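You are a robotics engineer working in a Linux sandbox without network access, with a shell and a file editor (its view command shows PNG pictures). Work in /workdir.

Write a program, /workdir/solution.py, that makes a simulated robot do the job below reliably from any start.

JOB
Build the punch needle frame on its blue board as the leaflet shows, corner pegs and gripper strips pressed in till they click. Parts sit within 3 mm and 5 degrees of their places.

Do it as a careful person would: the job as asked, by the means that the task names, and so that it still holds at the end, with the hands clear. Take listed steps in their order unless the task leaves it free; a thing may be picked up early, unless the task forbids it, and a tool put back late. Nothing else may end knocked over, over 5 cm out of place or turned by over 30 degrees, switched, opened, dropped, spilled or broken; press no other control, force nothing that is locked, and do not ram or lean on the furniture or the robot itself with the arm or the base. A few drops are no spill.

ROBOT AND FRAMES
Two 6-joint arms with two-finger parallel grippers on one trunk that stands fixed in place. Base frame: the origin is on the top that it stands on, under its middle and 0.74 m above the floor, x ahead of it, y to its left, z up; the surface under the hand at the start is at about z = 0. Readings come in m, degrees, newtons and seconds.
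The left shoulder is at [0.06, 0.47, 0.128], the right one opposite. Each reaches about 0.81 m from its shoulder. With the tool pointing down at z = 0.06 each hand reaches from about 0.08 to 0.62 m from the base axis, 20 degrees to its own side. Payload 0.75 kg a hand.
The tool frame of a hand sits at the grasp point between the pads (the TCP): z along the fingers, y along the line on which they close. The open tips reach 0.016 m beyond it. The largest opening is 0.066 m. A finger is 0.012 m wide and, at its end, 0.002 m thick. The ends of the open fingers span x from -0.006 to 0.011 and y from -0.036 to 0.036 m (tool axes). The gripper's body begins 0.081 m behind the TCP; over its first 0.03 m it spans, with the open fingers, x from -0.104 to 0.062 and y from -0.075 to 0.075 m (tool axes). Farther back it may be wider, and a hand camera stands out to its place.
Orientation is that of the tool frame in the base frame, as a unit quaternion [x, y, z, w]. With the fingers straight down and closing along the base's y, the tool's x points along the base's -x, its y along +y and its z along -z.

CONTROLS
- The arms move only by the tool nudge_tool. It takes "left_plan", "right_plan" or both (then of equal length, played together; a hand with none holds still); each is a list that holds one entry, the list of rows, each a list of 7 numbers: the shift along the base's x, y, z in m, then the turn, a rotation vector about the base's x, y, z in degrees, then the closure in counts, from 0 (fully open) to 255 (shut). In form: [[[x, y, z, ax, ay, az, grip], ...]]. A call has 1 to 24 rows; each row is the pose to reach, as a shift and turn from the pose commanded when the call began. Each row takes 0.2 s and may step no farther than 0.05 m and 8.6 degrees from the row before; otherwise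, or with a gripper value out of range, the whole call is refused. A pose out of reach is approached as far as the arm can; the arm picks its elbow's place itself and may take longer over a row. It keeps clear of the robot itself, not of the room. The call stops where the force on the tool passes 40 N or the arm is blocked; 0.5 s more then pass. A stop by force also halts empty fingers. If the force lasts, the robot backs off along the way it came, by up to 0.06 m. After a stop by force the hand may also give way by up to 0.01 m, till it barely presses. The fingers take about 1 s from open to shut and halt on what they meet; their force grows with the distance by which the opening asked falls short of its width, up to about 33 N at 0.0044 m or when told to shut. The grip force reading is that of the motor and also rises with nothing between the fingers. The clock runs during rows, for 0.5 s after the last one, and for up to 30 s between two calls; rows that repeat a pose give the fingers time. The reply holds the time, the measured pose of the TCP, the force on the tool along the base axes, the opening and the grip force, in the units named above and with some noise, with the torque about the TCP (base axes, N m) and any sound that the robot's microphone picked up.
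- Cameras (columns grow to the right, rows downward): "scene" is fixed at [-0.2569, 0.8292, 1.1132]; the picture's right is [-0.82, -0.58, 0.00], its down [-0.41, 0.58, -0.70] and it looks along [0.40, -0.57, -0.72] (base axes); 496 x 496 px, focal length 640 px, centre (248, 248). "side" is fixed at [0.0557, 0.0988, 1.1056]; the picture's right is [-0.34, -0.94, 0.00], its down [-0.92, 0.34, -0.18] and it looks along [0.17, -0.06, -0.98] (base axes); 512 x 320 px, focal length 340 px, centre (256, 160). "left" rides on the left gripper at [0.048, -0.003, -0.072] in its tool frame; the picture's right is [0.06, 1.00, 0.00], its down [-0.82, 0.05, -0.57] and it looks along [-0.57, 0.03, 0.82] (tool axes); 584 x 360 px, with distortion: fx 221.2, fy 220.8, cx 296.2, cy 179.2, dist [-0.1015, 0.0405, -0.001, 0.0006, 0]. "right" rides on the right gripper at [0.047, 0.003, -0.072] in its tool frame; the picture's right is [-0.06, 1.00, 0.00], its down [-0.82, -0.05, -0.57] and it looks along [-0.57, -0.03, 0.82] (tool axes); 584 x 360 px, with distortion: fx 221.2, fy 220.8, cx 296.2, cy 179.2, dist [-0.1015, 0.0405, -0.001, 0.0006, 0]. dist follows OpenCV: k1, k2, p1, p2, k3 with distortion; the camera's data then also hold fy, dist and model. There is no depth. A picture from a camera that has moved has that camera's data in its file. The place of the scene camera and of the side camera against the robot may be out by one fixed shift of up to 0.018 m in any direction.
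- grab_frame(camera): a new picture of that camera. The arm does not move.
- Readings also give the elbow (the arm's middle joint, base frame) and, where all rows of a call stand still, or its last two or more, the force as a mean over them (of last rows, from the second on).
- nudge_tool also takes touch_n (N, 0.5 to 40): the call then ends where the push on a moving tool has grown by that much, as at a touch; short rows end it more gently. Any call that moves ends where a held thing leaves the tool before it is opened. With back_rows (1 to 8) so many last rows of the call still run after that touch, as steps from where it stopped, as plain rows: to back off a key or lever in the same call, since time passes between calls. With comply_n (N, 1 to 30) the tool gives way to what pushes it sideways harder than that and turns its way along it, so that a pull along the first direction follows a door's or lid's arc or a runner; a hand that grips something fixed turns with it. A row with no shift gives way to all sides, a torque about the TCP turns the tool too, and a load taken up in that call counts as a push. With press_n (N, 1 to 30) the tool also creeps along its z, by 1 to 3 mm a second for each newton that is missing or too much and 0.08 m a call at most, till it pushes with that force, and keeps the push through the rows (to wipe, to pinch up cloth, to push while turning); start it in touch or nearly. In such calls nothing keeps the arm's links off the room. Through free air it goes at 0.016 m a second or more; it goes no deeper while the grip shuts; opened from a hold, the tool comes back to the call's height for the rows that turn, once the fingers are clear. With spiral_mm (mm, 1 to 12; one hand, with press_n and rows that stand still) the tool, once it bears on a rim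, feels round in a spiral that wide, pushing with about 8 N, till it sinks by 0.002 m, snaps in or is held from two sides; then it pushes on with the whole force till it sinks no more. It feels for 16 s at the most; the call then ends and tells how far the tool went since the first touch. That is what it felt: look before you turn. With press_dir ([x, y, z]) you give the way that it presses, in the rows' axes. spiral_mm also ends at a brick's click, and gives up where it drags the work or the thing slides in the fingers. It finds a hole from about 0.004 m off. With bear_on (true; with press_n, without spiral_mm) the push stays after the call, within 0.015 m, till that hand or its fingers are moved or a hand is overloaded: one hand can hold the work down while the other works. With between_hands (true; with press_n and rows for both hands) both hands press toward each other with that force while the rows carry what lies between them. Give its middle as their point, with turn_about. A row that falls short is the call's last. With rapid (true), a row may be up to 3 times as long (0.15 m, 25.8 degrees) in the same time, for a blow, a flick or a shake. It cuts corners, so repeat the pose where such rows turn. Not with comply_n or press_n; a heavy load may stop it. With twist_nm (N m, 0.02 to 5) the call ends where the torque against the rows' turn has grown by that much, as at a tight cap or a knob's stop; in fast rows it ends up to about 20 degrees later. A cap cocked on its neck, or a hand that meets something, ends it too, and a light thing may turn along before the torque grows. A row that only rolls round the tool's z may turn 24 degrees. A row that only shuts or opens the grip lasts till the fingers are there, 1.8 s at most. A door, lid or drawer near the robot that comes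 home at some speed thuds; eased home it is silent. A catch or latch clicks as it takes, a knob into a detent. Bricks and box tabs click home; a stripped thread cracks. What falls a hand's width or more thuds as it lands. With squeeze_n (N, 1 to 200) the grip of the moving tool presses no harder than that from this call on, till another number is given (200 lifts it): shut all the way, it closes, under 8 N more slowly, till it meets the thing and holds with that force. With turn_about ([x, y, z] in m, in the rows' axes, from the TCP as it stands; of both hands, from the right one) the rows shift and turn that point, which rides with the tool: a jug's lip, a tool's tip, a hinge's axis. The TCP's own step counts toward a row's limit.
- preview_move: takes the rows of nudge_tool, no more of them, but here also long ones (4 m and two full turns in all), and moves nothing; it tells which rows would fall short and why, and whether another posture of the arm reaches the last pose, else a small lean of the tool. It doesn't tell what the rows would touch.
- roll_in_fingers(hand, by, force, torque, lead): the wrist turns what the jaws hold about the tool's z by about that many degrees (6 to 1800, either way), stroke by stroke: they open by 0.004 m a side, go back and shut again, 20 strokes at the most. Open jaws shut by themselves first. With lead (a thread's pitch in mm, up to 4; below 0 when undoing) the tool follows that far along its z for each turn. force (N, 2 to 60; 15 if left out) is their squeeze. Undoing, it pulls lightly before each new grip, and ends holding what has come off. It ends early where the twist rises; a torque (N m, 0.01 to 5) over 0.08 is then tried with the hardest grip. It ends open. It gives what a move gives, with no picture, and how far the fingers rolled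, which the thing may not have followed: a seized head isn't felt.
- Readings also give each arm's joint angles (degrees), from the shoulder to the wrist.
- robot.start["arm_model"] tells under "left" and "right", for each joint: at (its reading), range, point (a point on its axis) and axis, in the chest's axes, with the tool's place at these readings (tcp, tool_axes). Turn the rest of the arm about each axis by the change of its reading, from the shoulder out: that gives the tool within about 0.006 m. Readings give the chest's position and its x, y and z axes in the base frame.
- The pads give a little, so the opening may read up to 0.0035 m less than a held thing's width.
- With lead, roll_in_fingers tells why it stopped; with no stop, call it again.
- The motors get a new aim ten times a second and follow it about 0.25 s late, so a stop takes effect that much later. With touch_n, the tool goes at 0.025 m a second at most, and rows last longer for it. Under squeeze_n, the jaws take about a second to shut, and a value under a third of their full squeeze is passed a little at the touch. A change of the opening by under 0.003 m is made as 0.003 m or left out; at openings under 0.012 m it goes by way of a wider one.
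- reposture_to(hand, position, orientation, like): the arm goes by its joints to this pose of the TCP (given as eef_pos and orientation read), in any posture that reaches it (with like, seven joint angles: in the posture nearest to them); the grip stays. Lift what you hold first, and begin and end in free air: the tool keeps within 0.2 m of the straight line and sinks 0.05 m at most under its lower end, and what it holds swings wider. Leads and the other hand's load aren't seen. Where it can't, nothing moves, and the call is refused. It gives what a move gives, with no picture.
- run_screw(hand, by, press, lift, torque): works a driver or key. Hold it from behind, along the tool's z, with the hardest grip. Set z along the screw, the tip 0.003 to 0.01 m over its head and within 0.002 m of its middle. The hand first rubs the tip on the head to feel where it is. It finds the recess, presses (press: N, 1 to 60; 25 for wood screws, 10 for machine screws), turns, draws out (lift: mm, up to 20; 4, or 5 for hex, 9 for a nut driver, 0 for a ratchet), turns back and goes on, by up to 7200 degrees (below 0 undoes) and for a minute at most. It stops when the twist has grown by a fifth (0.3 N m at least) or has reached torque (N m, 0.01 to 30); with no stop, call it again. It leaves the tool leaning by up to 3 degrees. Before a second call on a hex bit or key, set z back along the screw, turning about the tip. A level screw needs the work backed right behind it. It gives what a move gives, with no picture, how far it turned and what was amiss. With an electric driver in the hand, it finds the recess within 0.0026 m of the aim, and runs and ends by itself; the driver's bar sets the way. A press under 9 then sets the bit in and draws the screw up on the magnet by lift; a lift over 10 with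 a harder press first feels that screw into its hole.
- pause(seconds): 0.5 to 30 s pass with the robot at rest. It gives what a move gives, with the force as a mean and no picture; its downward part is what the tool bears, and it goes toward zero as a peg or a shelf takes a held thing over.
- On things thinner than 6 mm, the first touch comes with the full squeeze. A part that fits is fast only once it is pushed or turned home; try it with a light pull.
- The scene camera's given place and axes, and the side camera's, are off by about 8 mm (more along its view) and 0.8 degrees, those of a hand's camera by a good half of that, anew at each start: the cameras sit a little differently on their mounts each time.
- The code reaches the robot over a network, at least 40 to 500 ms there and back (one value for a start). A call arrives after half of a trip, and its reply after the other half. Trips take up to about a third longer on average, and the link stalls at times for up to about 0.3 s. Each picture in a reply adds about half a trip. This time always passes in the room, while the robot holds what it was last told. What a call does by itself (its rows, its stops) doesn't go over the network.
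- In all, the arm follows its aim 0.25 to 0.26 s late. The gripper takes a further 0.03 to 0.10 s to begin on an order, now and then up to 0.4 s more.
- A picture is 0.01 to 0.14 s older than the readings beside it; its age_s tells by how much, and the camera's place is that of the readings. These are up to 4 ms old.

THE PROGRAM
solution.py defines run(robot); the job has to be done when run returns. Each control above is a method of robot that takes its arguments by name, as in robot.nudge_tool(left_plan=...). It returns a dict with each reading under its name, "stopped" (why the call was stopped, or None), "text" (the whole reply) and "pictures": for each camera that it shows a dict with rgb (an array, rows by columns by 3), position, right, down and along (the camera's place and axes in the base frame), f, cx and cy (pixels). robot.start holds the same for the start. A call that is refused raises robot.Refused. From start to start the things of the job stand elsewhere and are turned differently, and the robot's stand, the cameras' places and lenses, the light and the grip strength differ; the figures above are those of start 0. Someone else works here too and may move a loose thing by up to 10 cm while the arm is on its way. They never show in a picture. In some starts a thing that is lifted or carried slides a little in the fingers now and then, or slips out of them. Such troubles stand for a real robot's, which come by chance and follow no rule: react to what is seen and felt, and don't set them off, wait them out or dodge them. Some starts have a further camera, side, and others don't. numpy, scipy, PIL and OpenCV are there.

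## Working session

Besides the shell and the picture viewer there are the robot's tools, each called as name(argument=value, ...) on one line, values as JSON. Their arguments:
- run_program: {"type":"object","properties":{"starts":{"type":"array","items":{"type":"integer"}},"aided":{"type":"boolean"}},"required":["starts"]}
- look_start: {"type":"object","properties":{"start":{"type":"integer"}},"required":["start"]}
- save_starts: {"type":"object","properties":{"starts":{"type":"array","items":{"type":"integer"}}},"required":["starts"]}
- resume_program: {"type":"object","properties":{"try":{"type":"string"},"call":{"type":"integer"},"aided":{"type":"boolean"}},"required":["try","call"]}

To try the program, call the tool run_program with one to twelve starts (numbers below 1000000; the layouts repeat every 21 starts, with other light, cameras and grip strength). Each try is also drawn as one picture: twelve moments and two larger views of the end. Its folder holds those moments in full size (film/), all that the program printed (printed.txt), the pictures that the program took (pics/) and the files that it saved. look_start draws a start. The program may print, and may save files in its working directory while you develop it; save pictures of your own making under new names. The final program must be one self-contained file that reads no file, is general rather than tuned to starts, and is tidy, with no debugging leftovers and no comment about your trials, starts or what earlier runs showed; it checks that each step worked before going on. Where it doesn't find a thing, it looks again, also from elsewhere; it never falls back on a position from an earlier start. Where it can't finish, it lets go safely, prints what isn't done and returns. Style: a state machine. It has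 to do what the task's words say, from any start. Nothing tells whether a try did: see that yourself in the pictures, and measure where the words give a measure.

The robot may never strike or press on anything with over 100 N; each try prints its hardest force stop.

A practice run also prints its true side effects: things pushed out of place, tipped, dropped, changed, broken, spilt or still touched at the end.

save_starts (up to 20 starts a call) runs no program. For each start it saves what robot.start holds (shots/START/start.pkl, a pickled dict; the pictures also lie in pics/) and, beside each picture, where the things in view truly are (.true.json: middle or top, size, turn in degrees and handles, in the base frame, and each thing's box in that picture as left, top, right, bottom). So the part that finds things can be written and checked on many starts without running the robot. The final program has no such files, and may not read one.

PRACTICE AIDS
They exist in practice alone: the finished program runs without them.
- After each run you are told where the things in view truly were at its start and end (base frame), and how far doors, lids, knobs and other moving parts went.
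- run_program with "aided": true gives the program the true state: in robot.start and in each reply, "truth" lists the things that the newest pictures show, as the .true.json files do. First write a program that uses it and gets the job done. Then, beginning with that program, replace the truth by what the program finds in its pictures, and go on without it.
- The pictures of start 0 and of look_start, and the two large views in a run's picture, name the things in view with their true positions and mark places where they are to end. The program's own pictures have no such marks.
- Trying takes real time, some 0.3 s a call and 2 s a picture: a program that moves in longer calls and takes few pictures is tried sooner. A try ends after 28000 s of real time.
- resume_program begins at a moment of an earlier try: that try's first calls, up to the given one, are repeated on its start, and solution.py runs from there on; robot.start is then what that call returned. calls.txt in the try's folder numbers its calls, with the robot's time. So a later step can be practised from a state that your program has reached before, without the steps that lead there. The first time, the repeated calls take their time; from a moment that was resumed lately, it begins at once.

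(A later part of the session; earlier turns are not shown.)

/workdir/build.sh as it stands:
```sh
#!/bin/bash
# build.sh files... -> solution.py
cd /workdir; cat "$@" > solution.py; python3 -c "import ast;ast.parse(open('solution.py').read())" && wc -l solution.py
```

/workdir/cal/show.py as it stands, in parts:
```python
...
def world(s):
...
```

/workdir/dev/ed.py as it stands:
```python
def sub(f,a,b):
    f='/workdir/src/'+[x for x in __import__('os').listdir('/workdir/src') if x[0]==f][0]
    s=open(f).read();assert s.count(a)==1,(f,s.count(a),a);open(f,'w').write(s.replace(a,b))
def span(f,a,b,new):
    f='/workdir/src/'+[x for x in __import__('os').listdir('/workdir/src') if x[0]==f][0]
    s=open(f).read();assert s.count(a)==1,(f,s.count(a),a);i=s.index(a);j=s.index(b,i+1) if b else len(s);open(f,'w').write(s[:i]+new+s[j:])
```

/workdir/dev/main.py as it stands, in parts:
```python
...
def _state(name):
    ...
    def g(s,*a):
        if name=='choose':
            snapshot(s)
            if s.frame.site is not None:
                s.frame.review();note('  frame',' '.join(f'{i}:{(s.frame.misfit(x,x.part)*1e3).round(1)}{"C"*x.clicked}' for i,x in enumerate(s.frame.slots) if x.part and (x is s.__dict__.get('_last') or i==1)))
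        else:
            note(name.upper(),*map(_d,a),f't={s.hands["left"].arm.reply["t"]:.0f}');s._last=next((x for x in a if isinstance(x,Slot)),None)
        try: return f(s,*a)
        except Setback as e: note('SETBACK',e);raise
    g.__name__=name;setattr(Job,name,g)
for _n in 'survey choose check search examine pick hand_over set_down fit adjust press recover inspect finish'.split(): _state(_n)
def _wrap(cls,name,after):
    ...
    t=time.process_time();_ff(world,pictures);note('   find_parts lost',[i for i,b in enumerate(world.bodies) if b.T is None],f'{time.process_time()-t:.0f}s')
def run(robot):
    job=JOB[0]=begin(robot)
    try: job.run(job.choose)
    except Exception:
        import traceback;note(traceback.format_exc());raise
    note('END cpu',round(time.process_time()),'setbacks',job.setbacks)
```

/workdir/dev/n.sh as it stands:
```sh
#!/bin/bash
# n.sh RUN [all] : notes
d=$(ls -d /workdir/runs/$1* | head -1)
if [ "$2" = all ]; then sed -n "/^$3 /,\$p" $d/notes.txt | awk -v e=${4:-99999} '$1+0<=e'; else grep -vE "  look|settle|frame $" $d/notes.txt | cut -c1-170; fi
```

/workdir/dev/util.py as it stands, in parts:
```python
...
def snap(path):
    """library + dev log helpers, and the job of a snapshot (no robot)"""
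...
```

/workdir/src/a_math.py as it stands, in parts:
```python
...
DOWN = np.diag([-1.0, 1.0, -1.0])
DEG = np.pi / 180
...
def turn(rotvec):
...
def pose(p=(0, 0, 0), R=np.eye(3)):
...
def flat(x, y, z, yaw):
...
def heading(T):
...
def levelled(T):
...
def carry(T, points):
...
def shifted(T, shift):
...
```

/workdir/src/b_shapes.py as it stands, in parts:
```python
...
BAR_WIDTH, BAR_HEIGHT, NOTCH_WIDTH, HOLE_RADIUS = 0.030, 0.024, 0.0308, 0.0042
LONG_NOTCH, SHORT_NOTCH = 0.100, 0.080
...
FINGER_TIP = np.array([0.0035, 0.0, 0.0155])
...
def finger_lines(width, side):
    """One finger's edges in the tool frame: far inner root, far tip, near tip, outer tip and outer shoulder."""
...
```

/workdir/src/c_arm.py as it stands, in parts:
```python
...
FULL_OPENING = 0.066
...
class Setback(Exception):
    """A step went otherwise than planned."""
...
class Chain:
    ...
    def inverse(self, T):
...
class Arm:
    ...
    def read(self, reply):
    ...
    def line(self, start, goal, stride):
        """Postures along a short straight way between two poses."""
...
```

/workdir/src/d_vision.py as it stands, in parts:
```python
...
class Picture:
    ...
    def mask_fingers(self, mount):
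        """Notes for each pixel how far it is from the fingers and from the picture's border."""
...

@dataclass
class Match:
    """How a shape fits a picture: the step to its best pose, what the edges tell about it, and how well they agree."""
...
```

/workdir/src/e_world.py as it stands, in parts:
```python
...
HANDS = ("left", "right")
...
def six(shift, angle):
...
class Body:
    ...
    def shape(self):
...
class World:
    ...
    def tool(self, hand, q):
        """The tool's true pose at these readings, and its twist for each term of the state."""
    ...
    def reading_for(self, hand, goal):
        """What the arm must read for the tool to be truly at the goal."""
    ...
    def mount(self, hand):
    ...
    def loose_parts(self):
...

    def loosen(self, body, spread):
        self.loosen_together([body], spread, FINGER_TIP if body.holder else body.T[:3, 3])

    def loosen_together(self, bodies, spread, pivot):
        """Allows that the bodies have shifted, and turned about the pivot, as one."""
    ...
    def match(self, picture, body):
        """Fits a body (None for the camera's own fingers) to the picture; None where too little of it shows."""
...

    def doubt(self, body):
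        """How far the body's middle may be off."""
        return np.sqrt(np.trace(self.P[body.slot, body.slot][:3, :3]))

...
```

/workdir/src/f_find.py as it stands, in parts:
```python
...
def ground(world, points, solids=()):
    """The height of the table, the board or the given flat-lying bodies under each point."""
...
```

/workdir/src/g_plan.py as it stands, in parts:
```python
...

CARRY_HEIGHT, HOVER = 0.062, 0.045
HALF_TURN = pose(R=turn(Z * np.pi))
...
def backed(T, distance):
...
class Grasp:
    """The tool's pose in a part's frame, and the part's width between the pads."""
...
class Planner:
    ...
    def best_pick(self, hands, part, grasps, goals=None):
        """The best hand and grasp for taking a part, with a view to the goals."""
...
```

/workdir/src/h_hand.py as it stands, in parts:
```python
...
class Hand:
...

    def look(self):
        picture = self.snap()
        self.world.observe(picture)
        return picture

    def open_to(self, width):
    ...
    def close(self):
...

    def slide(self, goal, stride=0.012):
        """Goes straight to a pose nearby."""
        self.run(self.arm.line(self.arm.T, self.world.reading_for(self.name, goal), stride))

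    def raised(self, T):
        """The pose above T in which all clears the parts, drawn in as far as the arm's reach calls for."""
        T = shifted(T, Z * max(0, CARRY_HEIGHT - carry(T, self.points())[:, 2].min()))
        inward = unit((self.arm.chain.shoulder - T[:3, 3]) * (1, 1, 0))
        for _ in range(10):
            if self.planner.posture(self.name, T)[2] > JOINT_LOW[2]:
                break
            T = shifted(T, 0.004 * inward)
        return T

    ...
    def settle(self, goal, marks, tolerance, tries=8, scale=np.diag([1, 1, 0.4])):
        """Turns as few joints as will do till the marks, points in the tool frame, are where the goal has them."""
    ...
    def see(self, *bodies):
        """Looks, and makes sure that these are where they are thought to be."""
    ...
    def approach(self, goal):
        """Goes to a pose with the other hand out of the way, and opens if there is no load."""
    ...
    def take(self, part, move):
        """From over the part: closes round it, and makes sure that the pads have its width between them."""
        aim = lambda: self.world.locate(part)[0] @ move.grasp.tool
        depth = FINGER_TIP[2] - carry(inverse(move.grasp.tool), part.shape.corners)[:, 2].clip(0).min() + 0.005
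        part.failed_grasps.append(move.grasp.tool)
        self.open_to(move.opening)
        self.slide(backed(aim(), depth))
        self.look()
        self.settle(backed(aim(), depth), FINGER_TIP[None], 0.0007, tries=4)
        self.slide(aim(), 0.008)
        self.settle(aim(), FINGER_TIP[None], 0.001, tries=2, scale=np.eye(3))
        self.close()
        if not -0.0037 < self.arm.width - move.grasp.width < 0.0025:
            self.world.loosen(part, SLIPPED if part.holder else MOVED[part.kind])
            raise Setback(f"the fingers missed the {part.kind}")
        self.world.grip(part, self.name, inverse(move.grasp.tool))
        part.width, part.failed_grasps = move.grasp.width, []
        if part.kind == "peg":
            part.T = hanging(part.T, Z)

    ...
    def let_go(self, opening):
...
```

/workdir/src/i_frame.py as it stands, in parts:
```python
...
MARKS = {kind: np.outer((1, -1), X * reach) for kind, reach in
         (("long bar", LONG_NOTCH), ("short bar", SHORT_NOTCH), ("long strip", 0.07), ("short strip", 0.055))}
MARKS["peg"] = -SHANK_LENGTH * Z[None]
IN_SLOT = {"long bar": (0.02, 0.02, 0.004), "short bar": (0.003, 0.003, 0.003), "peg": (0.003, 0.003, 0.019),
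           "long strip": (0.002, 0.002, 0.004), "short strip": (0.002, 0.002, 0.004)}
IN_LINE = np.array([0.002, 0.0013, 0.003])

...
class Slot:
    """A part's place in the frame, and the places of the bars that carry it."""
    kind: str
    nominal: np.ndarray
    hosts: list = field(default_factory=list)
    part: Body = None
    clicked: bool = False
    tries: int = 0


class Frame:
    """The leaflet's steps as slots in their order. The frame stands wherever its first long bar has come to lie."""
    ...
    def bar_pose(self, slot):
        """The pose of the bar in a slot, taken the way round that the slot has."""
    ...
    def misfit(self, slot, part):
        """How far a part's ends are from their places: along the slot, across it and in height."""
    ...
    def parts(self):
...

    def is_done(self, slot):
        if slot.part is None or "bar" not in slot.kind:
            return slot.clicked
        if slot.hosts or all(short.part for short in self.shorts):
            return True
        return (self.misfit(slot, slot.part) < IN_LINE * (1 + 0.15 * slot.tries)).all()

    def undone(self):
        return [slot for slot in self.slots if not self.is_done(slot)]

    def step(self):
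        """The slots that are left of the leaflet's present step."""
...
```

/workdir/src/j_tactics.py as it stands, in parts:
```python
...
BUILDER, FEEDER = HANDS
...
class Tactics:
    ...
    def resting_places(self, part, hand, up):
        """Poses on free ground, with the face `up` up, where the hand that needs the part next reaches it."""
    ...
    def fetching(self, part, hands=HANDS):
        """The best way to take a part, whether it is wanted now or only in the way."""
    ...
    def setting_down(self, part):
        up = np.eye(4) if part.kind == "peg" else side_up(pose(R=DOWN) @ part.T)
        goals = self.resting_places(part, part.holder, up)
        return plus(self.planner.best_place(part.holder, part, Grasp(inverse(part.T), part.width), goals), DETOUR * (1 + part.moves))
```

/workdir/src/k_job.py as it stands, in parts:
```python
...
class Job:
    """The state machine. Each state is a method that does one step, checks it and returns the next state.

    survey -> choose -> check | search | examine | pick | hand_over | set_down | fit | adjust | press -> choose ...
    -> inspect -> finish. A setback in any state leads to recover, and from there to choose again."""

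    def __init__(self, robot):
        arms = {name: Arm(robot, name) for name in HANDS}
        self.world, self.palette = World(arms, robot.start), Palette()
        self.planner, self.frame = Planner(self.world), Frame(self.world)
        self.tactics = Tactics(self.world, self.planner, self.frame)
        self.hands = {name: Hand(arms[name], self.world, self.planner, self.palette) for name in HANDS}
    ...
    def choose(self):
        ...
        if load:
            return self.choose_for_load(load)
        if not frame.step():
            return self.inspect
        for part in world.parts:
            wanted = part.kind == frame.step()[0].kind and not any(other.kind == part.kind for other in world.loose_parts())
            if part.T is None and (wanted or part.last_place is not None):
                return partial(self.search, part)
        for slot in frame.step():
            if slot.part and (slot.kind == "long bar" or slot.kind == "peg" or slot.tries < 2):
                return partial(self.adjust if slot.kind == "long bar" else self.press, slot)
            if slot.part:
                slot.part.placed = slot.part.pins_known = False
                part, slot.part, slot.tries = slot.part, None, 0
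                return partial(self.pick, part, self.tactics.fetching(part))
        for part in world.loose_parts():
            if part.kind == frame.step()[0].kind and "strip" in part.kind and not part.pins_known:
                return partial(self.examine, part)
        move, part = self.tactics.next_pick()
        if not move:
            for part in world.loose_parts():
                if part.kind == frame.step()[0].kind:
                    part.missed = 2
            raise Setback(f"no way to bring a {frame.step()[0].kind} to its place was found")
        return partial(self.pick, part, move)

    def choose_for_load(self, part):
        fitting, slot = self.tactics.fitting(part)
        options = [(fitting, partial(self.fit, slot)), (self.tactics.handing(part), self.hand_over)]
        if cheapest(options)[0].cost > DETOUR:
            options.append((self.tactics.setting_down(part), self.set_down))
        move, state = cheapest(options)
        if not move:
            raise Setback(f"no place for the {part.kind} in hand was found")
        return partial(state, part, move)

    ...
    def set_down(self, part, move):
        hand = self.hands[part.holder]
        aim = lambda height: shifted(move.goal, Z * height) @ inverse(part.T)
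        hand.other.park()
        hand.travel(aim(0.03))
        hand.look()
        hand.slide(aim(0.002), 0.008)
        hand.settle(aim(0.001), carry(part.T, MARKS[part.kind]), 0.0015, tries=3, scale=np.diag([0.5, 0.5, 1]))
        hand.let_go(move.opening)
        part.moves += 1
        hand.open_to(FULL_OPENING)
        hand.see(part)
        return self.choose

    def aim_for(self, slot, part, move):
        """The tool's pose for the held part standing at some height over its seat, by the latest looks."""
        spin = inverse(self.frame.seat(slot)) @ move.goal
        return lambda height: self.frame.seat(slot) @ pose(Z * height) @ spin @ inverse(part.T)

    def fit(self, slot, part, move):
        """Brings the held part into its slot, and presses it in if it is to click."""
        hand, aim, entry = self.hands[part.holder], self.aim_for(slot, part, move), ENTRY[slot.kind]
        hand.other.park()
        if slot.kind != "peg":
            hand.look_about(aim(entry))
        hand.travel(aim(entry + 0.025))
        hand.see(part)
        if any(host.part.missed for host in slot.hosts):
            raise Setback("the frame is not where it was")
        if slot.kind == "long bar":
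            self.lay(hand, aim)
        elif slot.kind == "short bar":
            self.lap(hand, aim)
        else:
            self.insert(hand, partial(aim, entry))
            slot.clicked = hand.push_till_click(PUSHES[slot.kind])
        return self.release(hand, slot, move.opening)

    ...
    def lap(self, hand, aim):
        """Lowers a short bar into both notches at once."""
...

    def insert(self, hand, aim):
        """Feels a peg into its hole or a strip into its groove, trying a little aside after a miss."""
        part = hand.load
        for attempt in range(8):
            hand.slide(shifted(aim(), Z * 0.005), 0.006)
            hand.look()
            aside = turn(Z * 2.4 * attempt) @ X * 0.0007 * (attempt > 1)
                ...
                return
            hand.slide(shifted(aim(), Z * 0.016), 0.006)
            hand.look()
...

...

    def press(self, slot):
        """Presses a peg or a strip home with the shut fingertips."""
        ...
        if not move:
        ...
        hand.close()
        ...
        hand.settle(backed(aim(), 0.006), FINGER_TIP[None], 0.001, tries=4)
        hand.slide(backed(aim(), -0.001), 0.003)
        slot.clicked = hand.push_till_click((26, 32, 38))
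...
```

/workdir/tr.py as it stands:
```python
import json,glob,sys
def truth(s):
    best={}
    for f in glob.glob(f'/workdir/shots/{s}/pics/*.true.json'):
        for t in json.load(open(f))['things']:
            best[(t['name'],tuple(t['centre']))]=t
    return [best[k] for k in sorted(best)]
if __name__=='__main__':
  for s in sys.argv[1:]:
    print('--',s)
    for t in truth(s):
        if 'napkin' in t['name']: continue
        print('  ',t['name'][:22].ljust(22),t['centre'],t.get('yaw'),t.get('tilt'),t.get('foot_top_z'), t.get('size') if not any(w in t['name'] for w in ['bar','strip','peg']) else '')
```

```bash
cd /workdir/dev; cp -r ../src /tmp/src_bak3; cat > q.py <<'E'
from ed import *
sub('i','''"short bar": (0.003, 0.003, 0.003), "peg"''','''"short bar": (0.014, 0.006, 0.028), "peg"''')
sub('i','IN_LINE = np.array([0.002, 0.0013, 0.003])','IN_LINE, LEVEL = np.array([0.003, 0.002, 0.003]), 0.003')
sub('i','''    tries: int = 0

''','''    tries: int = 0
    lead: int = 0

''')
span('i','    def is_done','    def undone','''    def notch_gaps(self, slot, T):
        """From the notches of a short bar at T to those of the long bars, in the axes of its seat."""
        notches = np.array([carry(self.bar_pose(host), X * slot.nominal[0, 3]) for host in slot.hosts])
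        return (notches - carry(T, MARKS[slot.kind])) @ self.seat(slot)[:3, :3]

    def skew(self, slot):
        """The turn that would set a short bar's seat square to the long bars."""
        along = sum(self.bar_pose(host)[:3, 0] for host in slot.hosts) @ self.seat(slot)[:3, :3]
        return np.arctan2(along[0], -along[1])

    def perches(self, slot):
        """The short bar as it would lie with both, one or none of its ends down in the notches."""
        T, low = self.bar_pose(slot), self.seat(slot)[2, 3]
        return [flat(*T[:2, 3], low + (a + b) / 2, heading(T)) @ pose(R=turn(Y * (b - a) / (2 * SHORT_NOTCH)))
                for a, b in itertools.product((0, BAR_HEIGHT / 2), repeat=2)]

    def is_done(self, slot):
        if slot.part is None or "bar" not in slot.kind:
            return slot.clicked
        if slot.hosts:
            return self.misfit(slot, slot.part)[2] < LEVEL or any(other.clicked for other in self.slots if slot in other.hosts)
        return any(short.part for short in self.shorts) or (self.misfit(slot, slot.part) < IN_LINE * (1 + 0.15 * slot.tries)).all()

''')
span('i','    def loosen',None,'''    def loosen(self, shift=0 * Z):
        """Work on the frame may have shifted it a little, and its bars against each other till the pegs are in."""
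        for part in self.parts():
            part.T = shifted(part.T, shift)
        self.world.loosen_together(self.parts(), six((0.002, 0.002, 0), (0, 0, 0.012)), self.site[:3, 3])
        for slot in self.longs + self.shorts:
            if slot.part and slot.part.placed and not any(other.clicked for other in self.slots):
                self.world.loosen(slot.part, six((0.0007, 0.0007, 0), (0, 0, 0.005)))
''')
sub('g','''@dataclass
class Move:''','''def end_pushes(part, way):
    """Poses of the shut fingers with one of their edges a little short of a bar's end, to push it that way along its x."""
    start, (root, far, near, outer, shoulder) = part.shape.high * (-way, 0, 1) - way * RUN_UP * X, finger_lines(0, 0)
    return [Grasp(pose(start, turn(Z * np.pi * (way * side > 0)) @ DOWN) @ pose(-tip - (tip - top) * 0.012 / (top - tip)[2]), 0.0, cost)
            for side, tip, top, cost in ((1, near, shoulder, 0.0), (-1, far, root, 0.5))]


@dataclass
class Move:''')
sub('g','CARRY_HEIGHT, HOVER = 0.062, 0.045','CARRY_HEIGHT, HOVER, RUN_UP = 0.062, 0.045, 0.005')
sub('e','''    def doubt(self''','''    def decide(self, picture, body, poses):
        """Of the poses that a body may have come to, takes the one that fits the picture best."""
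        picture.mask_fingers(self.mount(picture.hand))

        def quality(T):
            body.T = T
            return getattr(self.match(picture, body), "quality", 0)

        body.T = max(poses, key=quality)

    def doubt(self''')
sub('h','''    def look(self):
        picture = self.snap()
''','''    def look(self, body=None, poses=()):
        picture = self.snap()
        if body:
            self.world.decide(picture, body, poses)
''')
span('h','    def slide','    def raised','''    def slide(self, *goals, stride=0.012):
        """Goes straight through poses nearby."""
        stops = [self.arm.T] + [self.world.reading_for(self.name, goal) for goal in goals]
        self.run([q for a, b in zip(stops, stops[1:]) for q in self.arm.line(a, b, stride)])

''')
sub('h','self.slide(aim(), 0.008)','self.slide(aim(), stride=0.008)')
sub('k','hand.slide(aim(0.002), 0.008)','hand.slide(aim(0.002), stride=0.008)')
sub('k','Z * 0.005), 0.006)','Z * 0.005), stride=0.006)')
sub('k','Z * 0.016), 0.006)','Z * 0.016), stride=0.006)')
sub('k','-0.001), 0.003)','-0.001), stride=0.003)')
sub('k','''        return lambda height: self.frame.seat(slot) @ pose(Z * height) @ spin @ inverse(part.T)''','''        return lambda height, offset=np.eye(4): self.frame.seat(slot) @ pose(Z * height) @ offset @ spin @ inverse(part.T)''')
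sub('k','self.lap(hand, aim)','self.lap(hand, slot, aim)')
span('k','    def lap','    def insert','''    def lap(self, hand, slot, aim):
        """Lowers a short bar between the walls of both notches, a little off along its length. It comes in rolled,
        so that its lower edge finds the outer walls and draws the long bars into line."""
        frame, part, out = self.frame, hand.load, -np.sign(slot.nominal[0, 3])
        seat, skew, edge = frame.seat(slot), frame.skew(slot), pose((0, out * BAR_WIDTH / 2, -BAR_HEIGHT / 2))
        slot.lead = min((1, -1), key=lambda lead: self.planner.best_pick([BUILDER], replace(part, T=seat), end_pushes(part, -lead)).cost)
        along, slack = slot.lead * (0.004 + abs(frame.notch_gaps(slot, seat)[:, 0]).max()), abs(skew) * SHORT_NOTCH

        def at(across, depth, roll):
            return aim(BAR_HEIGHT - depth, flat(along, out * across, 0, skew) @ edge @ pose(R=turn(-X * out * roll * DEG)) @ inverse(edge))

        marks = carry(part.T, MARKS[part.kind])
        hand.slide(at(-0.004 - slack, -0.008, 10))
        hand.look()
        hand.slide(at(-0.004 - slack, 0.001, 10), stride=0.004)
        hand.settle(at(-0.004 - slack, 0.0026, 10), marks, 0.0007, scale=np.eye(3))
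        hand.slide(at(0.0015 + slack, 0.0026, 10), at(0.0022 + slack, 0.004, 5), at(0.003 + slack, 0.0055, 0), at(0.003 + slack, 0.009, 0), stride=0.0015)
        frame.loosen(seat[:3, 1] * out * (0.0025 + slack))
        if (carry(hand.T, marks) - carry(aim(0), marks))[:, 2].mean() > BAR_HEIGHT - 0.004:
            raise Setback("the short bar didn't go between the walls of the notches")

''')
sub('k','''        hand.open_to(FULL_OPENING)
        hand.look()
        if "bar" in slot.kind:
            hand.slide(shifted(hand.T, Z * 0.04))
            hand.look()
        return self.choose
''','''        return self.look_back(hand, slot)

    def look_back(self, hand, slot):
        hand.open_to(FULL_OPENING)
        if slot.kind == "short bar":
            self.world.loosen(slot.part, six(0.0015, (0.02, 0.02, 0.005)))
            hand.look(slot.part, self.frame.perches(slot))
        else:
            hand.look()
        if "bar" in slot.kind:
            hand.slide(shifted(hand.T, Z * 0.04))
            hand.look()
        return self.choose
''')
sub('k','''    def press(self, slot):''','''    def nudge(self, slot):
        """Pushes a short bar along with the shut fingers till its notches drop over the long bars."""
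        frame, part, slot.tries = self.frame, slot.part, slot.tries + 1
        part.T = frame.bar_pose(slot)

        def shortfalls():
            gaps = frame.notch_gaps(slot, part.T)
            return gaps[gaps[:, 2] <= max(gaps[:, 2].min(), -LEVEL), 0]

        way = np.sign(shortfalls().mean() - 0.001 * slot.lead)
        move = self.planner.best_pick(HANDS, part, end_pushes(part, way))
        if not move:
            raise Setback("the fingers have no room at the end of the short bar")
        hand, aim = self.hands[move.hand], lambda: part.T @ move.grasp.tool
        hand.approach(backed(aim(), HOVER))
        hand.see(part)
        hand.close()
        hand.slide(backed(aim(), 0.018))
        hand.look()
        hand.slide(aim(), stride=0.006)
        hand.settle(aim(), FINGER_TIP[None], 0.0008, tries=4)
        along, distance = way * levelled(part.T)[:3, 0], max(0, *way * shortfalls())
        end = shifted(aim(), along * (RUN_UP + distance + 0.001 + 0.001 * slot.tries))
        hand.slide(end, stride=0.0015)
        hand.slide(shifted(end, -RUN_UP * along), backed(end, HOVER))
        part.T = shifted(part.T, along * distance)
        frame.loosen()
        return self.look_back(hand, slot)

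    def press(self, slot):''')
span('k','''        for slot in frame.step():
            if slot.part and (slot.kind''','''        for part in world.loose_parts():
            if part.kind == frame.step()[0].kind and "strip"''','''        for slot in frame.step():
            if slot.part:
                return self.choose_remedy(slot)
''')
sub('k','''    def choose_for_load(self, part):''','''    def choose_remedy(self, slot):
        """A part that is in its slot but not home is helped there, or else taken out for a new try."""
        part = slot.part
        if slot.kind == "long bar":
            return partial(self.adjust, slot)
        if slot.kind == "short bar":
            if slot.tries < 4 and abs(part.T[2, 1]) < 5 * DEG and self.frame.misfit(slot, part)[2] < BAR_HEIGHT / 2 + 2 * LEVEL:
                return partial(self.nudge, slot)
        elif slot.kind == "peg" or slot.tries < 2:
            return partial(self.press, slot)
        part.placed = part.pins_known = False
        slot.part, slot.tries = None, 0
        return partial(self.pick, part, self.tactics.fetching(part))

    def choose_for_load(self, part):''')
sub('k','fit | adjust | press ->','fit | adjust | nudge | press ->')
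sub('j','''        goals = self.resting_places(part, part.holder, up)
''','''        goals = [(cost + 500 * height, shifted(T, Z * height))
                 for cost, T in self.resting_places(part, part.holder, up) for height in (0, 0.004, 0.008, 0.016)]
''')
sub('k','''        hand.let_go(move.opening)
        part.moves += 1
''','''        hand.let_go(move.opening)
        corners = carry(part.T, part.shape.corners)
        part.T, part.moves = shifted(part.T, -Z * (corners[:, 2] - ground(self.world, corners)).min().clip(0)), part.moves + 1
''')
s=open('main.py').read().replace("adjust press","adjust nudge press").replace("def run(robot):","def print(*a,_p=print):\n    if not str(a[0]).startswith('Setback'): _p(*a)\ndef run(robot):")
s=s.replace("if x.part and (x is s.__dict__.get('_last') or i==1)))","if x.part and (x is s.__dict__.get('_last') or i==1)),*[f'gaps {(s.frame.notch_gaps(x,s.frame.bar_pose(x))*1e3).round(1).tolist()} skew {s.frame.skew(x)/DEG:.1f}' for x in s.frame.shorts if x.part and x is s.__dict__.get('_last')])")
open('main.py','w').write(s)
E
python3 q.py; cd ..; ./build.sh src/*.py dev/log.py dev/main.py; cd dev; cat > q.py <<'E'
from util import *
S,j=snap('027:147')
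p=j.world.bodies[3]
for way in (1,-1):
    for g in S.end_pushes(p,way): print(way,(g.tool@S.pose(S.FINGER_TIP))[:3,3]*1e3,g.tool[:3,0])
E
python3 q.py; echo /workdir/runs/027_start30/snap/147.pkl > ../resume.txt
```

```text
2455 solution.py
1 [-122.3    0.     0. ] [ 1. -0.  0.]
1 [-124.3    0.     0. ] [-1.  0.  0.]
-1 [122.3   0.    0. ] [-1.  0.  0.]
-1 [124.3  -0.    0. ] [ 1. -0.  0.]
```

resume_program(try="027_start30", call=147, aided=true)

```text
start 30: the program crashed; ended at 226 s after 0 calls; force stops 0; side effects: frame short is still touched; picture: runs/029_start30/film.png
truly, at the start (base frame, m): long frame bar middle [0.195, 0.379, 0.02], turned -100.0 degrees; short frame bar middle [0.307, 0.385, 0.02], turned -90.0 degrees; short frame bar middle [0.382, 0.385, 0.02], turned -90.0 degrees; long gripper strip middle [0.177, -0.134, 0.015], turned -141.0 degrees; long gripper strip middle [0.275, -0.14, 0.015], turned -90.0 degrees; short gripper strip middle [0.096, 0.024, 0.007], turned 117.0 degrees; short gripper strip middle [0.416, -0.123, 0.015], turned -51.0 degrees; corner peg middle [0.215, -0.225, 0.017], turned 97.0 degrees; corner peg middle [0.146, -0.29, 0.009], turned -49.0 degrees; corner peg middle [0.317, -0.225, 0.017], turned -120.0 degrees; corner peg middle [0.435, -0.257, 0.017], turned -135.0 degrees; long frame bar middle [0.401, 0.094, 0.02], turned 100.0 degrees; frame kit board middle [0.317, 0.105, 0.016], turned -90.0 degrees; frame leaflet middle [0.611, 0.11, 0.133], turned -97.0 degrees; cream napkin middle [0.327, -0.442, 0.022], its own corners [[0.408, -0.372, 0.001], [0.369, -0.493, 0.001], [0.342, -0.557, 0.001], [0.297, -0.387, 0.045]], 24% lying open
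truly, at the end (base frame, m): long frame bar middle [0.375, 0.137, 0.02], turned -90.0 degrees; short frame bar middle [0.304, 0.385, 0.073], turned -91.0 degrees; short frame bar middle [0.382, 0.385, 0.02], turned -90.0 degrees; long gripper strip middle [0.177, -0.134, 0.015], turned -141.0 degrees; long gripper strip middle [0.275, -0.14, 0.015], turned -90.0 degrees; short gripper strip middle [0.096, 0.024, 0.007], turned 117.0 degrees; short gripper strip middle [0.416, -0.123, 0.015], turned -51.0 degrees; corner peg middle [0.214, -0.226, 0.017], turned -174.0 degrees; corner peg middle [0.146, -0.29, 0.009], turned -49.0 degrees; corner peg middle [0.317, -0.223, 0.017], turned 151.0 degrees; corner peg middle [0.435, -0.256, 0.017], turned 135.0 degrees; long frame bar middle [0.217, 0.135, 0.02], turned -90.0 degrees; cream napkin middle [0.327, -0.442, 0.022], its own corners [[0.408, -0.372, 0.001], [0.369, -0.493, 0.001], [0.342, -0.557, 0.001], [0.297, -0.387, 0.045]], 24% lying open; yellow t-shirt middle [0.286, 0.68, 0.032], its own corners (two of the hem, then the upper outer ends) [[0.29, 0.601, 0.001], [0.282, 0.673, 0.001], [0.384, 0.729, 0.001], [0.209, 0.625, 0.001]], the middle of its top edge [0.308, 0.764, 0.005], 20% lying open; frame kit board middle [0.317, 0.105, 0.016], turned -90.0 degrees; frame leaflet middle [0.611, 0.11, 0.133], turned -97.0 degrees
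Traceback (most recent call last):
  File "solution.py", line 2451, in run
    job=JOB[0]=begin(robot)
               ~~~~~^^^^^^^
  File "solution.py", line 2410, in begin
    note('resumed',path,[norm(h.arm.T[:3,3]-robot.start[h.name+'_eef_pos']).round(4) for h in job.hands.values()] if 'left_eef_pos' in robot.start else '')
    ~~~~^^^^^^^^^^^^^^^^^^^^^^^^^^^^^^^^^^^^^^^^^^^^^^^^^^^^^^^^^^^^^^^^^^^^^^^^^^^^^^^^^^^^^^^^^^^^^^^^^^^^^^^^^^^^^^^^^^^^^^^^^^^^^^^^^^^^^^^^^^^^^^^^^^^
  File "solution.py", line 2383, in note
    with open('notes.txt','a') as f: print(ROBOT_LOG[0].n if ROBOT_LOG[0] else '',*a,file=f)
                                     ~~~~~^^^^^^^^^^^^^^^^^^^^^^^^^^^^^^^^^^^^^^^^^^^^^^^^^^
TypeError: print() got an unexpected keyword argument 'file'
```

```bash
cd /workdir; sed -i "s/^def print(\*a,_p=print):/def print(*a,_p=print,**k):/; s/startswith('Setback'): _p(\*a)/startswith('Setback'): _p(*a,**k)/" dev/main.py; sed -i 's/^def run(robot):$/def run(robot):\n    global MOST_SETBACKS;MOST_SETBACKS=12/' dev/main.py; ./build.sh src/*.py dev/log.py dev/main.py
```

```text
2456 solution.py
```

resume_program(try="027_start30", call=147, aided=true)

```text
start 30: the program ran to its end; ended at 1510 s after 818 calls; force stops 1, the hardest at 46 N; side effects: none; picture: runs/030_start30/film.png
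truly, at the start (base frame, m): long frame bar middle [0.195, 0.379, 0.02], turned -100.0 degrees; short frame bar middle [0.307, 0.385, 0.02], turned -90.0 degrees; short frame bar middle [0.382, 0.385, 0.02], turned -90.0 degrees; long gripper strip middle [0.177, -0.134, 0.015], turned -141.0 degrees; long gripper strip middle [0.275, -0.14, 0.015], turned -90.0 degrees; short gripper strip middle [0.096, 0.024, 0.007], turned 117.0 degrees; short gripper strip middle [0.416, -0.123, 0.015], turned -51.0 degrees; corner peg middle [0.215, -0.225, 0.017], turned 97.0 degrees; corner peg middle [0.146, -0.29, 0.009], turned -49.0 degrees; corner peg middle [0.317, -0.225, 0.017], turned -120.0 degrees; corner peg middle [0.435, -0.257, 0.017], turned -135.0 degrees; long frame bar middle [0.401, 0.094, 0.02], turned 100.0 degrees; frame kit board middle [0.317, 0.105, 0.016], turned -90.0 degrees; frame leaflet middle [0.611, 0.11, 0.133], turned -97.0 degrees; cream napkin middle [0.327, -0.442, 0.022], its own corners [[0.408, -0.372, 0.001], [0.369, -0.493, 0.001], [0.342, -0.557, 0.001], [0.297, -0.387, 0.045]], 24% lying open
truly, at the end (base frame, m): long frame bar middle [0.383, 0.146, 0.02], turned -89.0 degrees; short frame bar middle [0.302, 0.245, 0.02], turned 1.0 degrees; short frame bar middle [0.305, 0.045, 0.02], turned 1.0 degrees; long gripper strip middle [0.223, 0.144, 0.035], turned -89.0 degrees; long gripper strip middle [0.383, 0.146, 0.035], turned 91.0 degrees; short gripper strip middle [0.302, 0.245, 0.035], turned -179.0 degrees; short gripper strip middle [0.305, 0.045, 0.035], turned -179.0 degrees; corner peg middle [0.385, 0.046, 0.029], turned -30.0 degrees; corner peg middle [0.222, 0.244, 0.029], turned -147.0 degrees; corner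 peg middle [0.225, 0.044, 0.029], turned -159.0 degrees; corner peg middle [0.382, 0.246, 0.029], turned 40.0 degrees; long frame bar middle [0.223, 0.144, 0.02], turned -89.0 degrees; cream napkin middle [0.327, -0.442, 0.022], its own corners [[0.408, -0.372, 0.001], [0.369, -0.493, 0.001], [0.342, -0.557, 0.001], [0.297, -0.387, 0.045]], 24% lying open; yellow t-shirt middle [0.286, 0.68, 0.032], its own corners (two of the hem, then the upper outer ends) [[0.29, 0.601, 0.001], [0.282, 0.673, 0.001], [0.384, 0.729, 0.001], [0.209, 0.625, 0.001]], the middle of its top edge [0.308, 0.764, 0.005], 20% lying open; frame kit board middle [0.317, 0.105, 0.016], turned -90.0 degrees
The frame is built.
```

```bash
cd /workdir; dev/n.sh 030 | sed 's/ t=[0-9]*//' | cut -c1-150
```

```text
147 resumed /workdir/runs/027_start30/snap/147.pkl [np.float64(0.0002), np.float64(0.0002)]
147   frame 1:[0.3 1.1 0.1]
147 FIT s2 p3 [left c0.1 o48 g[ 0.5  0.  -1.9] at[0.3  0.24 0.02]]
179   frame 1:[0.8 1.1 0.1] 2:[ 5.4  0.3 13.9] gaps [[-5.9, 0.1, -12.5], [-5.0, 0.3, -13.9]] skew 0.3
179 NUDGE s2
197   frame 1:[0.8 1.1 0.1] 2:[0.5 0.4 0. ] gaps [[0.0, 0.1, -0.0], [1.0, 0.4, 0.0]] skew 0.3
197 PICK p4 [left c0.2 o48 g[ 0.  0. -3.] at]
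213     take w29.5 [-0.4  0.  -1.6  0.   0.1  0. ] (11)
216   frame 1:[0.7 1.1 0.1]
216 FIT s3 p4 [left c0.1 o48 g[ 0.3  0.  -4.2] at[0.3  0.04 0.02]]
248   frame 1:[0.3 0.5 0.1] 3:[ 8.4  0.1 13.7] gaps [[-8.6, 0.0, -12.5], [-8.2, 0.1, -13.6]] skew -0.0
248 NUDGE s3
267   frame 1:[0.5 0.6 0.1] 3:[0.3 0.2 0. ] gaps [[-0.0, -0.2, -0.0], [0.6, -0.2, 0.0]] skew 0.0
267 PICK p10 [right c0.2 o26 g[  4.8   0.  -10. ] at]
282     take w6.4 [ 1.5 -0.   0.7 -0.  -0.1 -0. ] (10)
285   frame 1:[0.8 1.  0.1]
285 HAND_OVER p10 [left c0.3 o34 g[0.  0.  3.5] at[ 0.29 -0.07  0.09]]
308     take w16.2 [ 0.1 -0.  -0.6  0.   0.4  0. ] (13)
317   frame 1:[0.5 1.1 0.1]
317 FIT s7 p10 [left c1.1 o24 g[ 0.1 -0.2  3.1] at[0.39 0.04 0.03]]
338     sink True [[-0.7, 0.6, -5.4]] F[-3.  4.  2.] (14)
339   ! nudge_tool {'stopped': "stopped in row 7 (left hand): the force on the tool changed by as much as was asked; the commanded pose now lies on th
339     push 14 F[-0.  2. -1.] clicks 0 stopped in row 7 (left hand): the force on the tool changed by as much as was asked; the commanded pose now li
340   ! nudge_tool {'stopped': "stopped in row 14 (left hand): the force on the tool changed by as much as was asked; the commanded pose now lies on t
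340     push 20 F[-1.  1. -0.] clicks 0 stopped in row 14 (left hand): the force on the tool changed by as much as was asked; the commanded pose now l
341   ! nudge_tool {'stopped': "stopped in row 12 (left hand): the force on the tool changed by as much as was asked; the commanded pose now lies on t
341     push 26 F[ 1. -2.  4.] clicks 0 stopped in row 12 (left hand): the force on the tool changed by as much as was asked; the commanded pose now l
346   frame 1:[0.4 1.2 0.1]
346 PICK p9 [right c0.7 o20 g[  4.7   0.8 -10. ] at]
365     take w6.6 [ 0.7  1.9 -0.9 10.   0.3 -0. ] (13)
368   frame 1:[0.3 1.2 0. ]
368 HAND_OVER p9 [left c0.5 o34 g[0.  0.  3.5] at[ 0.29 -0.07  0.09]]
388     take w16.7 [ 0.4 -0.  -0.6  0.   0.2  0. ] (12)
397   frame 1:[0.4 1.1 0.1]
397 FIT s6 p9 [left c1.2 o36 g[ 0.  -0.8  3.2] at[0.23 0.04 0.03]]
410     sink True [[0.4, 0.9, -2.9]] F[-1.  4.  1.] (7)
411   ! nudge_tool {'stopped': "stopped in row 8 (left hand): the force on the tool changed by as much as was asked; the commanded pose now lies on th
411     push 14 F[-2.  7. -0.] clicks 0 stopped in row 8 (left hand): the force on the tool changed by as much as was asked; the commanded pose now li
412   ! nudge_tool {'stopped': "stopped in row 9 (left hand): the force on the tool changed by as much as was asked; the commanded pose now lies on th
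412     push 20 F[-2.  6.  0.] clicks 0 stopped in row 9 (left hand): the force on the tool changed by as much as was asked; the commanded pose now li
413   ! nudge_tool {'stopped': "stopped in row 12 (left hand): the force on the tool changed by as much as was asked; the commanded pose now lies on t
413     push 26 F[ 2. -2.  4.] clicks 1 stopped in row 12 (left hand): the force on the tool changed by as much as was asked; the commanded pose now l
418   frame 1:[0.1 1.  0.1] 6:[1.2 0.4 2.1]C
418 PRESS s7
431   ! nudge_tool {'stopped': "stopped in row 11 (left hand): the force on the tool changed by as much as was asked; the commanded pose now lies on t
431     push 26 F[-1.  1.  3.] clicks 2 stopped in row 11 (left hand): the force on the tool changed by as much as was asked; the commanded pose now l
435   frame 1:[0.3 0.9 0.1] 7:[0.4 0.5 6.4]C
435 PICK p11 [right c0.7 o20 g[  4.7   0.8 -10. ] at]
453     take w6.6 [ 0.4  1.9 -1.  10.   0.3 -0. ] (12)
456   frame 1:[0.3 0.9 0.1]
456 HAND_OVER p11 [left c0.4 o34 g[0.  0.  3.5] at[ 0.29 -0.07  0.09]]
477     take w16.7 [ 0.8 -0.  -0.7  0.   0.4  0. ] (13)
486   frame 1:[0.2 0.9 0.1]
486 FIT s5 p11 [left c1.7 o24 g[-0.7 -0.9  2.8] at[0.39 0.24 0.03]]
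500     sink False [[1.2, -1.5, 1.0]] F[-7.  2. 14.] (6)
513     sink False [[-0.9, 0.4, 2.2]] F[-4.  1. 18.] (7)
533     sink True [[-0.5, -1.5, -8.2]] F[-4.  4.  3.] (14)
534   ! nudge_tool {'stopped': "stopped in row 6 (left hand): the force on the tool changed by as much as was asked; the commanded pose now lies on th
534     push 14 F[-0. -0. -2.] clicks 2 stopped in row 6 (left hand): the force on the tool changed by as much as was asked; the commanded pose now li
535   ! nudge_tool {'stopped': "stopped in row 8 (left hand): the force on the tool changed by as much as was asked; the commanded pose now lies on th
535     push 20 F[-1.  2. -0.] clicks 3 stopped in row 8 (left hand): the force on the tool changed by as much as was asked; the commanded pose now li
540   frame 1:[0.1 0.9 0.2] 5:[0.2 0.4 2.7]C
540 PICK p12 [right c2.0 o14 g[  4.5  -1.6 -10. ] at]
557     take w6.4 [  0.9  -3.7   0.2 -20.   -0.9  -0.2] (10)
560   frame 1:[0.1 0.9 0.2]
560 HAND_OVER p12 [left c0.6 o34 g[0.  0.  3.5] at[ 0.24 -0.07  0.09]]
584     take w16.2 [ 0.2 -0.  -1.3 -0.  -0.6  0. ] (13)
593   frame 1:[0.1 0.8 0.2]
593 FIT s4 p12 [left c1.7 o24 g[ 0.1 -0.9  2.7] at[0.23 0.24 0.03]]
612     sink True [[-0.0, -0.6, -2.5]] F[-1. -0.  3.] (12)
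613   ! nudge_tool {'stopped': "stopped in row 7 (left hand): the force on the tool changed by as much as was asked; the commanded pose now lies on th
613     push 14 F[-1.  0. -1.] clicks 3 stopped in row 7 (left hand): the force on the tool changed by as much as was asked; the commanded pose now li
614   ! nudge_tool {'stopped': "stopped in row 6 (left hand): the force on the tool changed by as much as was asked; the commanded pose now lies on th
614     push 20 F[ 0.  0. -2.] clicks 3 stopped in row 6 (left hand): the force on the tool changed by as much as was asked; the commanded pose now li
615   ! nudge_tool {'stopped': "stopped in row 8 (left hand): the force on the tool changed by as much as was asked; the commanded pose now lies on th
615     push 26 F[-1.  2. -2.] clicks 3 stopped in row 8 (left hand): the force on the tool changed by as much as was asked; the commanded pose now li
620   frame 1:[0.1 0.7 0.2] 4:[1.2 0.6 7.3]
620 PRESS s4
632   ! nudge_tool {'stopped': "stopped in row 6 (left hand): the force on the tool changed by as much as was asked; the commanded pose now lies on th
632     push 26 F[-2.  3.  3.] clicks 3 stopped in row 6 (left hand): the force on the tool changed by as much as was asked; the commanded pose now li
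633   ! nudge_tool {'stopped': 'stopped in row 7 (left hand): the force on the tool passed its limit at 46 N (the readings are from after the stop); t
633     push 32 F[-2.  1. -1.] clicks 3 stopped in row 7 (left hand): the force on the tool passed its limit at 46 N (the readings are from after the 
634   ! nudge_tool {'stopped': "stopped in row 8 (left hand): the force on the tool changed by as much as was asked; the commanded pose now lies on th
634     push 38 F[ 1. -1. -5.] clicks 3 stopped in row 8 (left hand): the force on the tool changed by as much as was asked; the commanded pose now li
638   frame 1:[0.1 0.7 0.2] 4:[1.1 0.6 5.3]
638 PRESS s4
650   ! nudge_tool {'stopped': "stopped in row 5 (left hand): the force on the tool changed by as much as was asked; the commanded pose now lies on th
650     push 26 F[-1.  1.  1.] clicks 4 stopped in row 5 (left hand): the force on the tool changed by as much as was asked; the commanded pose now li
654   frame 1:[0.5 0.6 0.2] 4:[1.  0.1 3.6]C
654 EXAMINE p5
657     ribbing 9.9 (0)
657     ribbing 0.0 (0)
657     ribbing 0.0 (0)
657     ribbing 1.0 (0)
657   frame 1:[0.5 0.6 0.2]
657 EXAMINE p6
663     ribbing 12.5 (0)
663     ribbing 0.0 (0)
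663     ribbing 0.0 (0)
663     ribbing 0.9 (0)
663   frame 1:[0.5 0.6 0.2]
663 PICK p5 [right c3.5 o32 g[0. 0. 1.] at]
677     take w12.5 [ 0.9  0.   1.8  0.  -0.2  0. ] (11)
680   frame 1:[0.5 0.6 0.2]
680 FIT s8 p5 [right c1.3 o32 g[0.1 0.1 3.8] at[0.23 0.14 0.03]]
684 SETBACK the right arm didn't get there: out of reach
684 RECOVER
689   frame 1:[0.6 0.7 0.1]
689 FIT s8 p5 [right c0.7 o32 g[-2.8  0.2  4.3] at[0.23 0.14 0.03]]
702     sink True [[-0.1, -1.0, -2.9], [-0.4, -1.0, -2.1]] F[0. 1. 4.] (4)
703   ! nudge_tool {'stopped': "stopped in row 15 (right hand): the force on the tool changed by as much as was asked; the commanded pose now lies on 
703     push 26 F[-1. -4. -2.] clicks 5 stopped in row 15 (right hand): the force on the tool changed by as much as was asked; the commanded pose now 
708   frame 1:[0.6 0.7 0.1] 8:[3.  0.2 2.6]C
708 PICK p6 [left c3.8 o32 g[0. 0. 1.] at]
727     take w12.5 [ 0.9  0.  -2.9  0.  -0.   0. ] (13)
730   frame 1:[0.6 0.7 0.2]
730 SET_DOWN p6 [left c5.9 o32 g[ 0.8 -0.1 -1.3] at[0.27 0.32 0.01]]
731 SETBACK the left arm didn't get there: out of reach
731 RECOVER
736   frame 1:[0.7 0.7 0.2]
736 FIT s9 p6 [left c4.4 o32 g[-1.9 -0.2  0.4] at[0.39 0.14 0.03]]
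761     sink True [[-0.2, -1.1, -3.4], [0.1, -1.1, -2.3]] F[-5.  6.  0.] (13)
762   ! nudge_tool {'stopped': "stopped in row 9 (left hand): the force on the tool changed by as much as was asked; the commanded pose now lies on th
762     push 26 F[-3.  6. -2.] clicks 5 stopped in row 9 (left hand): the force on the tool changed by as much as was asked; the commanded pose now li
763   ! nudge_tool {'stopped': "stopped in row 11 (left hand): the force on the tool changed by as much as was asked; the commanded pose now lies on t
763     push 32 F[-5.  4. -2.] clicks 5 stopped in row 11 (left hand): the force on the tool changed by as much as was asked; the commanded pose now l
768   frame 1:[0.9 0.6 0.1] 9:[0.5 0.3 1.4]
768 PRESS s9
782   ! nudge_tool {'stopped': "stopped in row 7 (left hand): the force on the tool changed by as much as was asked; the commanded pose now lies on th
782     push 26 F[-1.  2. -0.] clicks 6 stopped in row 7 (left hand): the force on the tool changed by as much as was asked; the commanded pose now li
786   frame 1:[0.9 0.5 0.1] 9:[0.3 0.2 0.3]C
786 EXAMINE p7
790     ribbing 16.3 (0)
790     ribbing 0.0 (0)
790     ribbing 0.0 (0)
790     ribbing 0.8 (0)
790   frame 1:[0.9 0.5 0.1]
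790 EXAMINE p8
795     ribbing 24.0 (0)
795     ribbing 1.8 (0)
795     ribbing 0.0 (0)
795     ribbing 0.0 (0)
795   frame 1:[0.9 0.5 0.1]
795 PICK p7 [right c1.4 o32 g[0. 0. 1.] at]
815     take w12.5 [ 0.2  0.  -1.5  0.   0.   0. ] (11)
818   frame 1:[0.9 0.5 0.1]
818 FIT s11 p7 [right c2.0 o32 g[-0.1 -0.1  0.1] at[0.31 0.04 0.03]]
845     sink True [[0.8, -2.0, -2.8], [0.8, -2.1, -2.1]] F[0. 1. 2.] (13)
846   ! nudge_tool {'stopped': "stopped in row 11 (right hand): the force on the tool changed by as much as was asked; the commanded pose now lies on 
846     push 26 F[-2. -5.  2.] clicks 6 stopped in row 11 (right hand): the force on the tool changed by as much as was asked; the commanded pose now 
847   ! nudge_tool {'stopped': "stopped in row 15 (right hand): the force on the tool changed by as much as was asked; the commanded pose now lies on 
847     push 32 F[-1. -2.  3.] clicks 6 stopped in row 15 (right hand): the force on the tool changed by as much as was asked; the commanded pose now 
852   frame 1:[1.  0.5 0. ] 11:[0.3 0.6 0.7]
852 PRESS s11
869   ! nudge_tool {'stopped': "stopped in row 8 (left hand): the force on the tool changed by as much as was asked; the commanded pose now lies on th
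869     push 26 F[ 2. -3.  6.] clicks 7 stopped in row 8 (left hand): the force on the tool changed by as much as was asked; the commanded pose now li
873   frame 1:[1.1 0.5 0.1] 11:[0.1 0.3 0.8]C
873 PICK p8 [left c3.8 o32 g[14.3  0.   1. ] at]
881 SETBACK the left arm didn't get there: out of reach
881 RECOVER
885   frame 1:[1.1 0.5 0.1]
885 PICK p8 [left c4.0 o32 g[-43.   0.   1.] at]
906     take w12.5 [2.3 0.  0.6 0.  0.6 0. ] (12)
909   frame 1:[1.1 0.5 0. ]
909 FIT s10 p8 [left c0.7 o32 g[-44.2   0.1   1.4] at[0.31 0.25 0.03]]
935     sink True [[-0.2, -0.8, -2.4], [-0.2, 0.2, -4.5]] F[-1. -0.  7.] (14)
936   ! nudge_tool {'stopped': "stopped in row 6 (left hand): the force on the tool changed by as much as was asked; the commanded pose now lies on th
936     push 26 F[-1. -0.  7.] clicks 7 stopped in row 6 (left hand): the force on the tool changed by as much as was asked; the commanded pose now li
937   ! nudge_tool {'stopped': "stopped in row 8 (left hand): the force on the tool changed by as much as was asked; the commanded pose now lies on th
937     push 32 F[-1.  0.  8.] clicks 7 stopped in row 8 (left hand): the force on the tool changed by as much as was asked; the commanded pose now li
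942   frame 1:[1.1 0.4 0. ] 10:[1.6 0.6 2.8]
942 PRESS s10
954   ! nudge_tool {'stopped': "stopped in row 6 (left hand): the force on the tool changed by as much as was asked; the commanded pose now lies on th
954     push 26 F[-1.  2.  2.] clicks 8 stopped in row 6 (left hand): the force on the tool changed by as much as was asked; the commanded pose now li
958   frame 1:[1.1 0.4 0. ] 10:[0.5 0.4 0.6]C
958 INSPECT
964 FINISH
965 END cpu 18 setbacks 3
```

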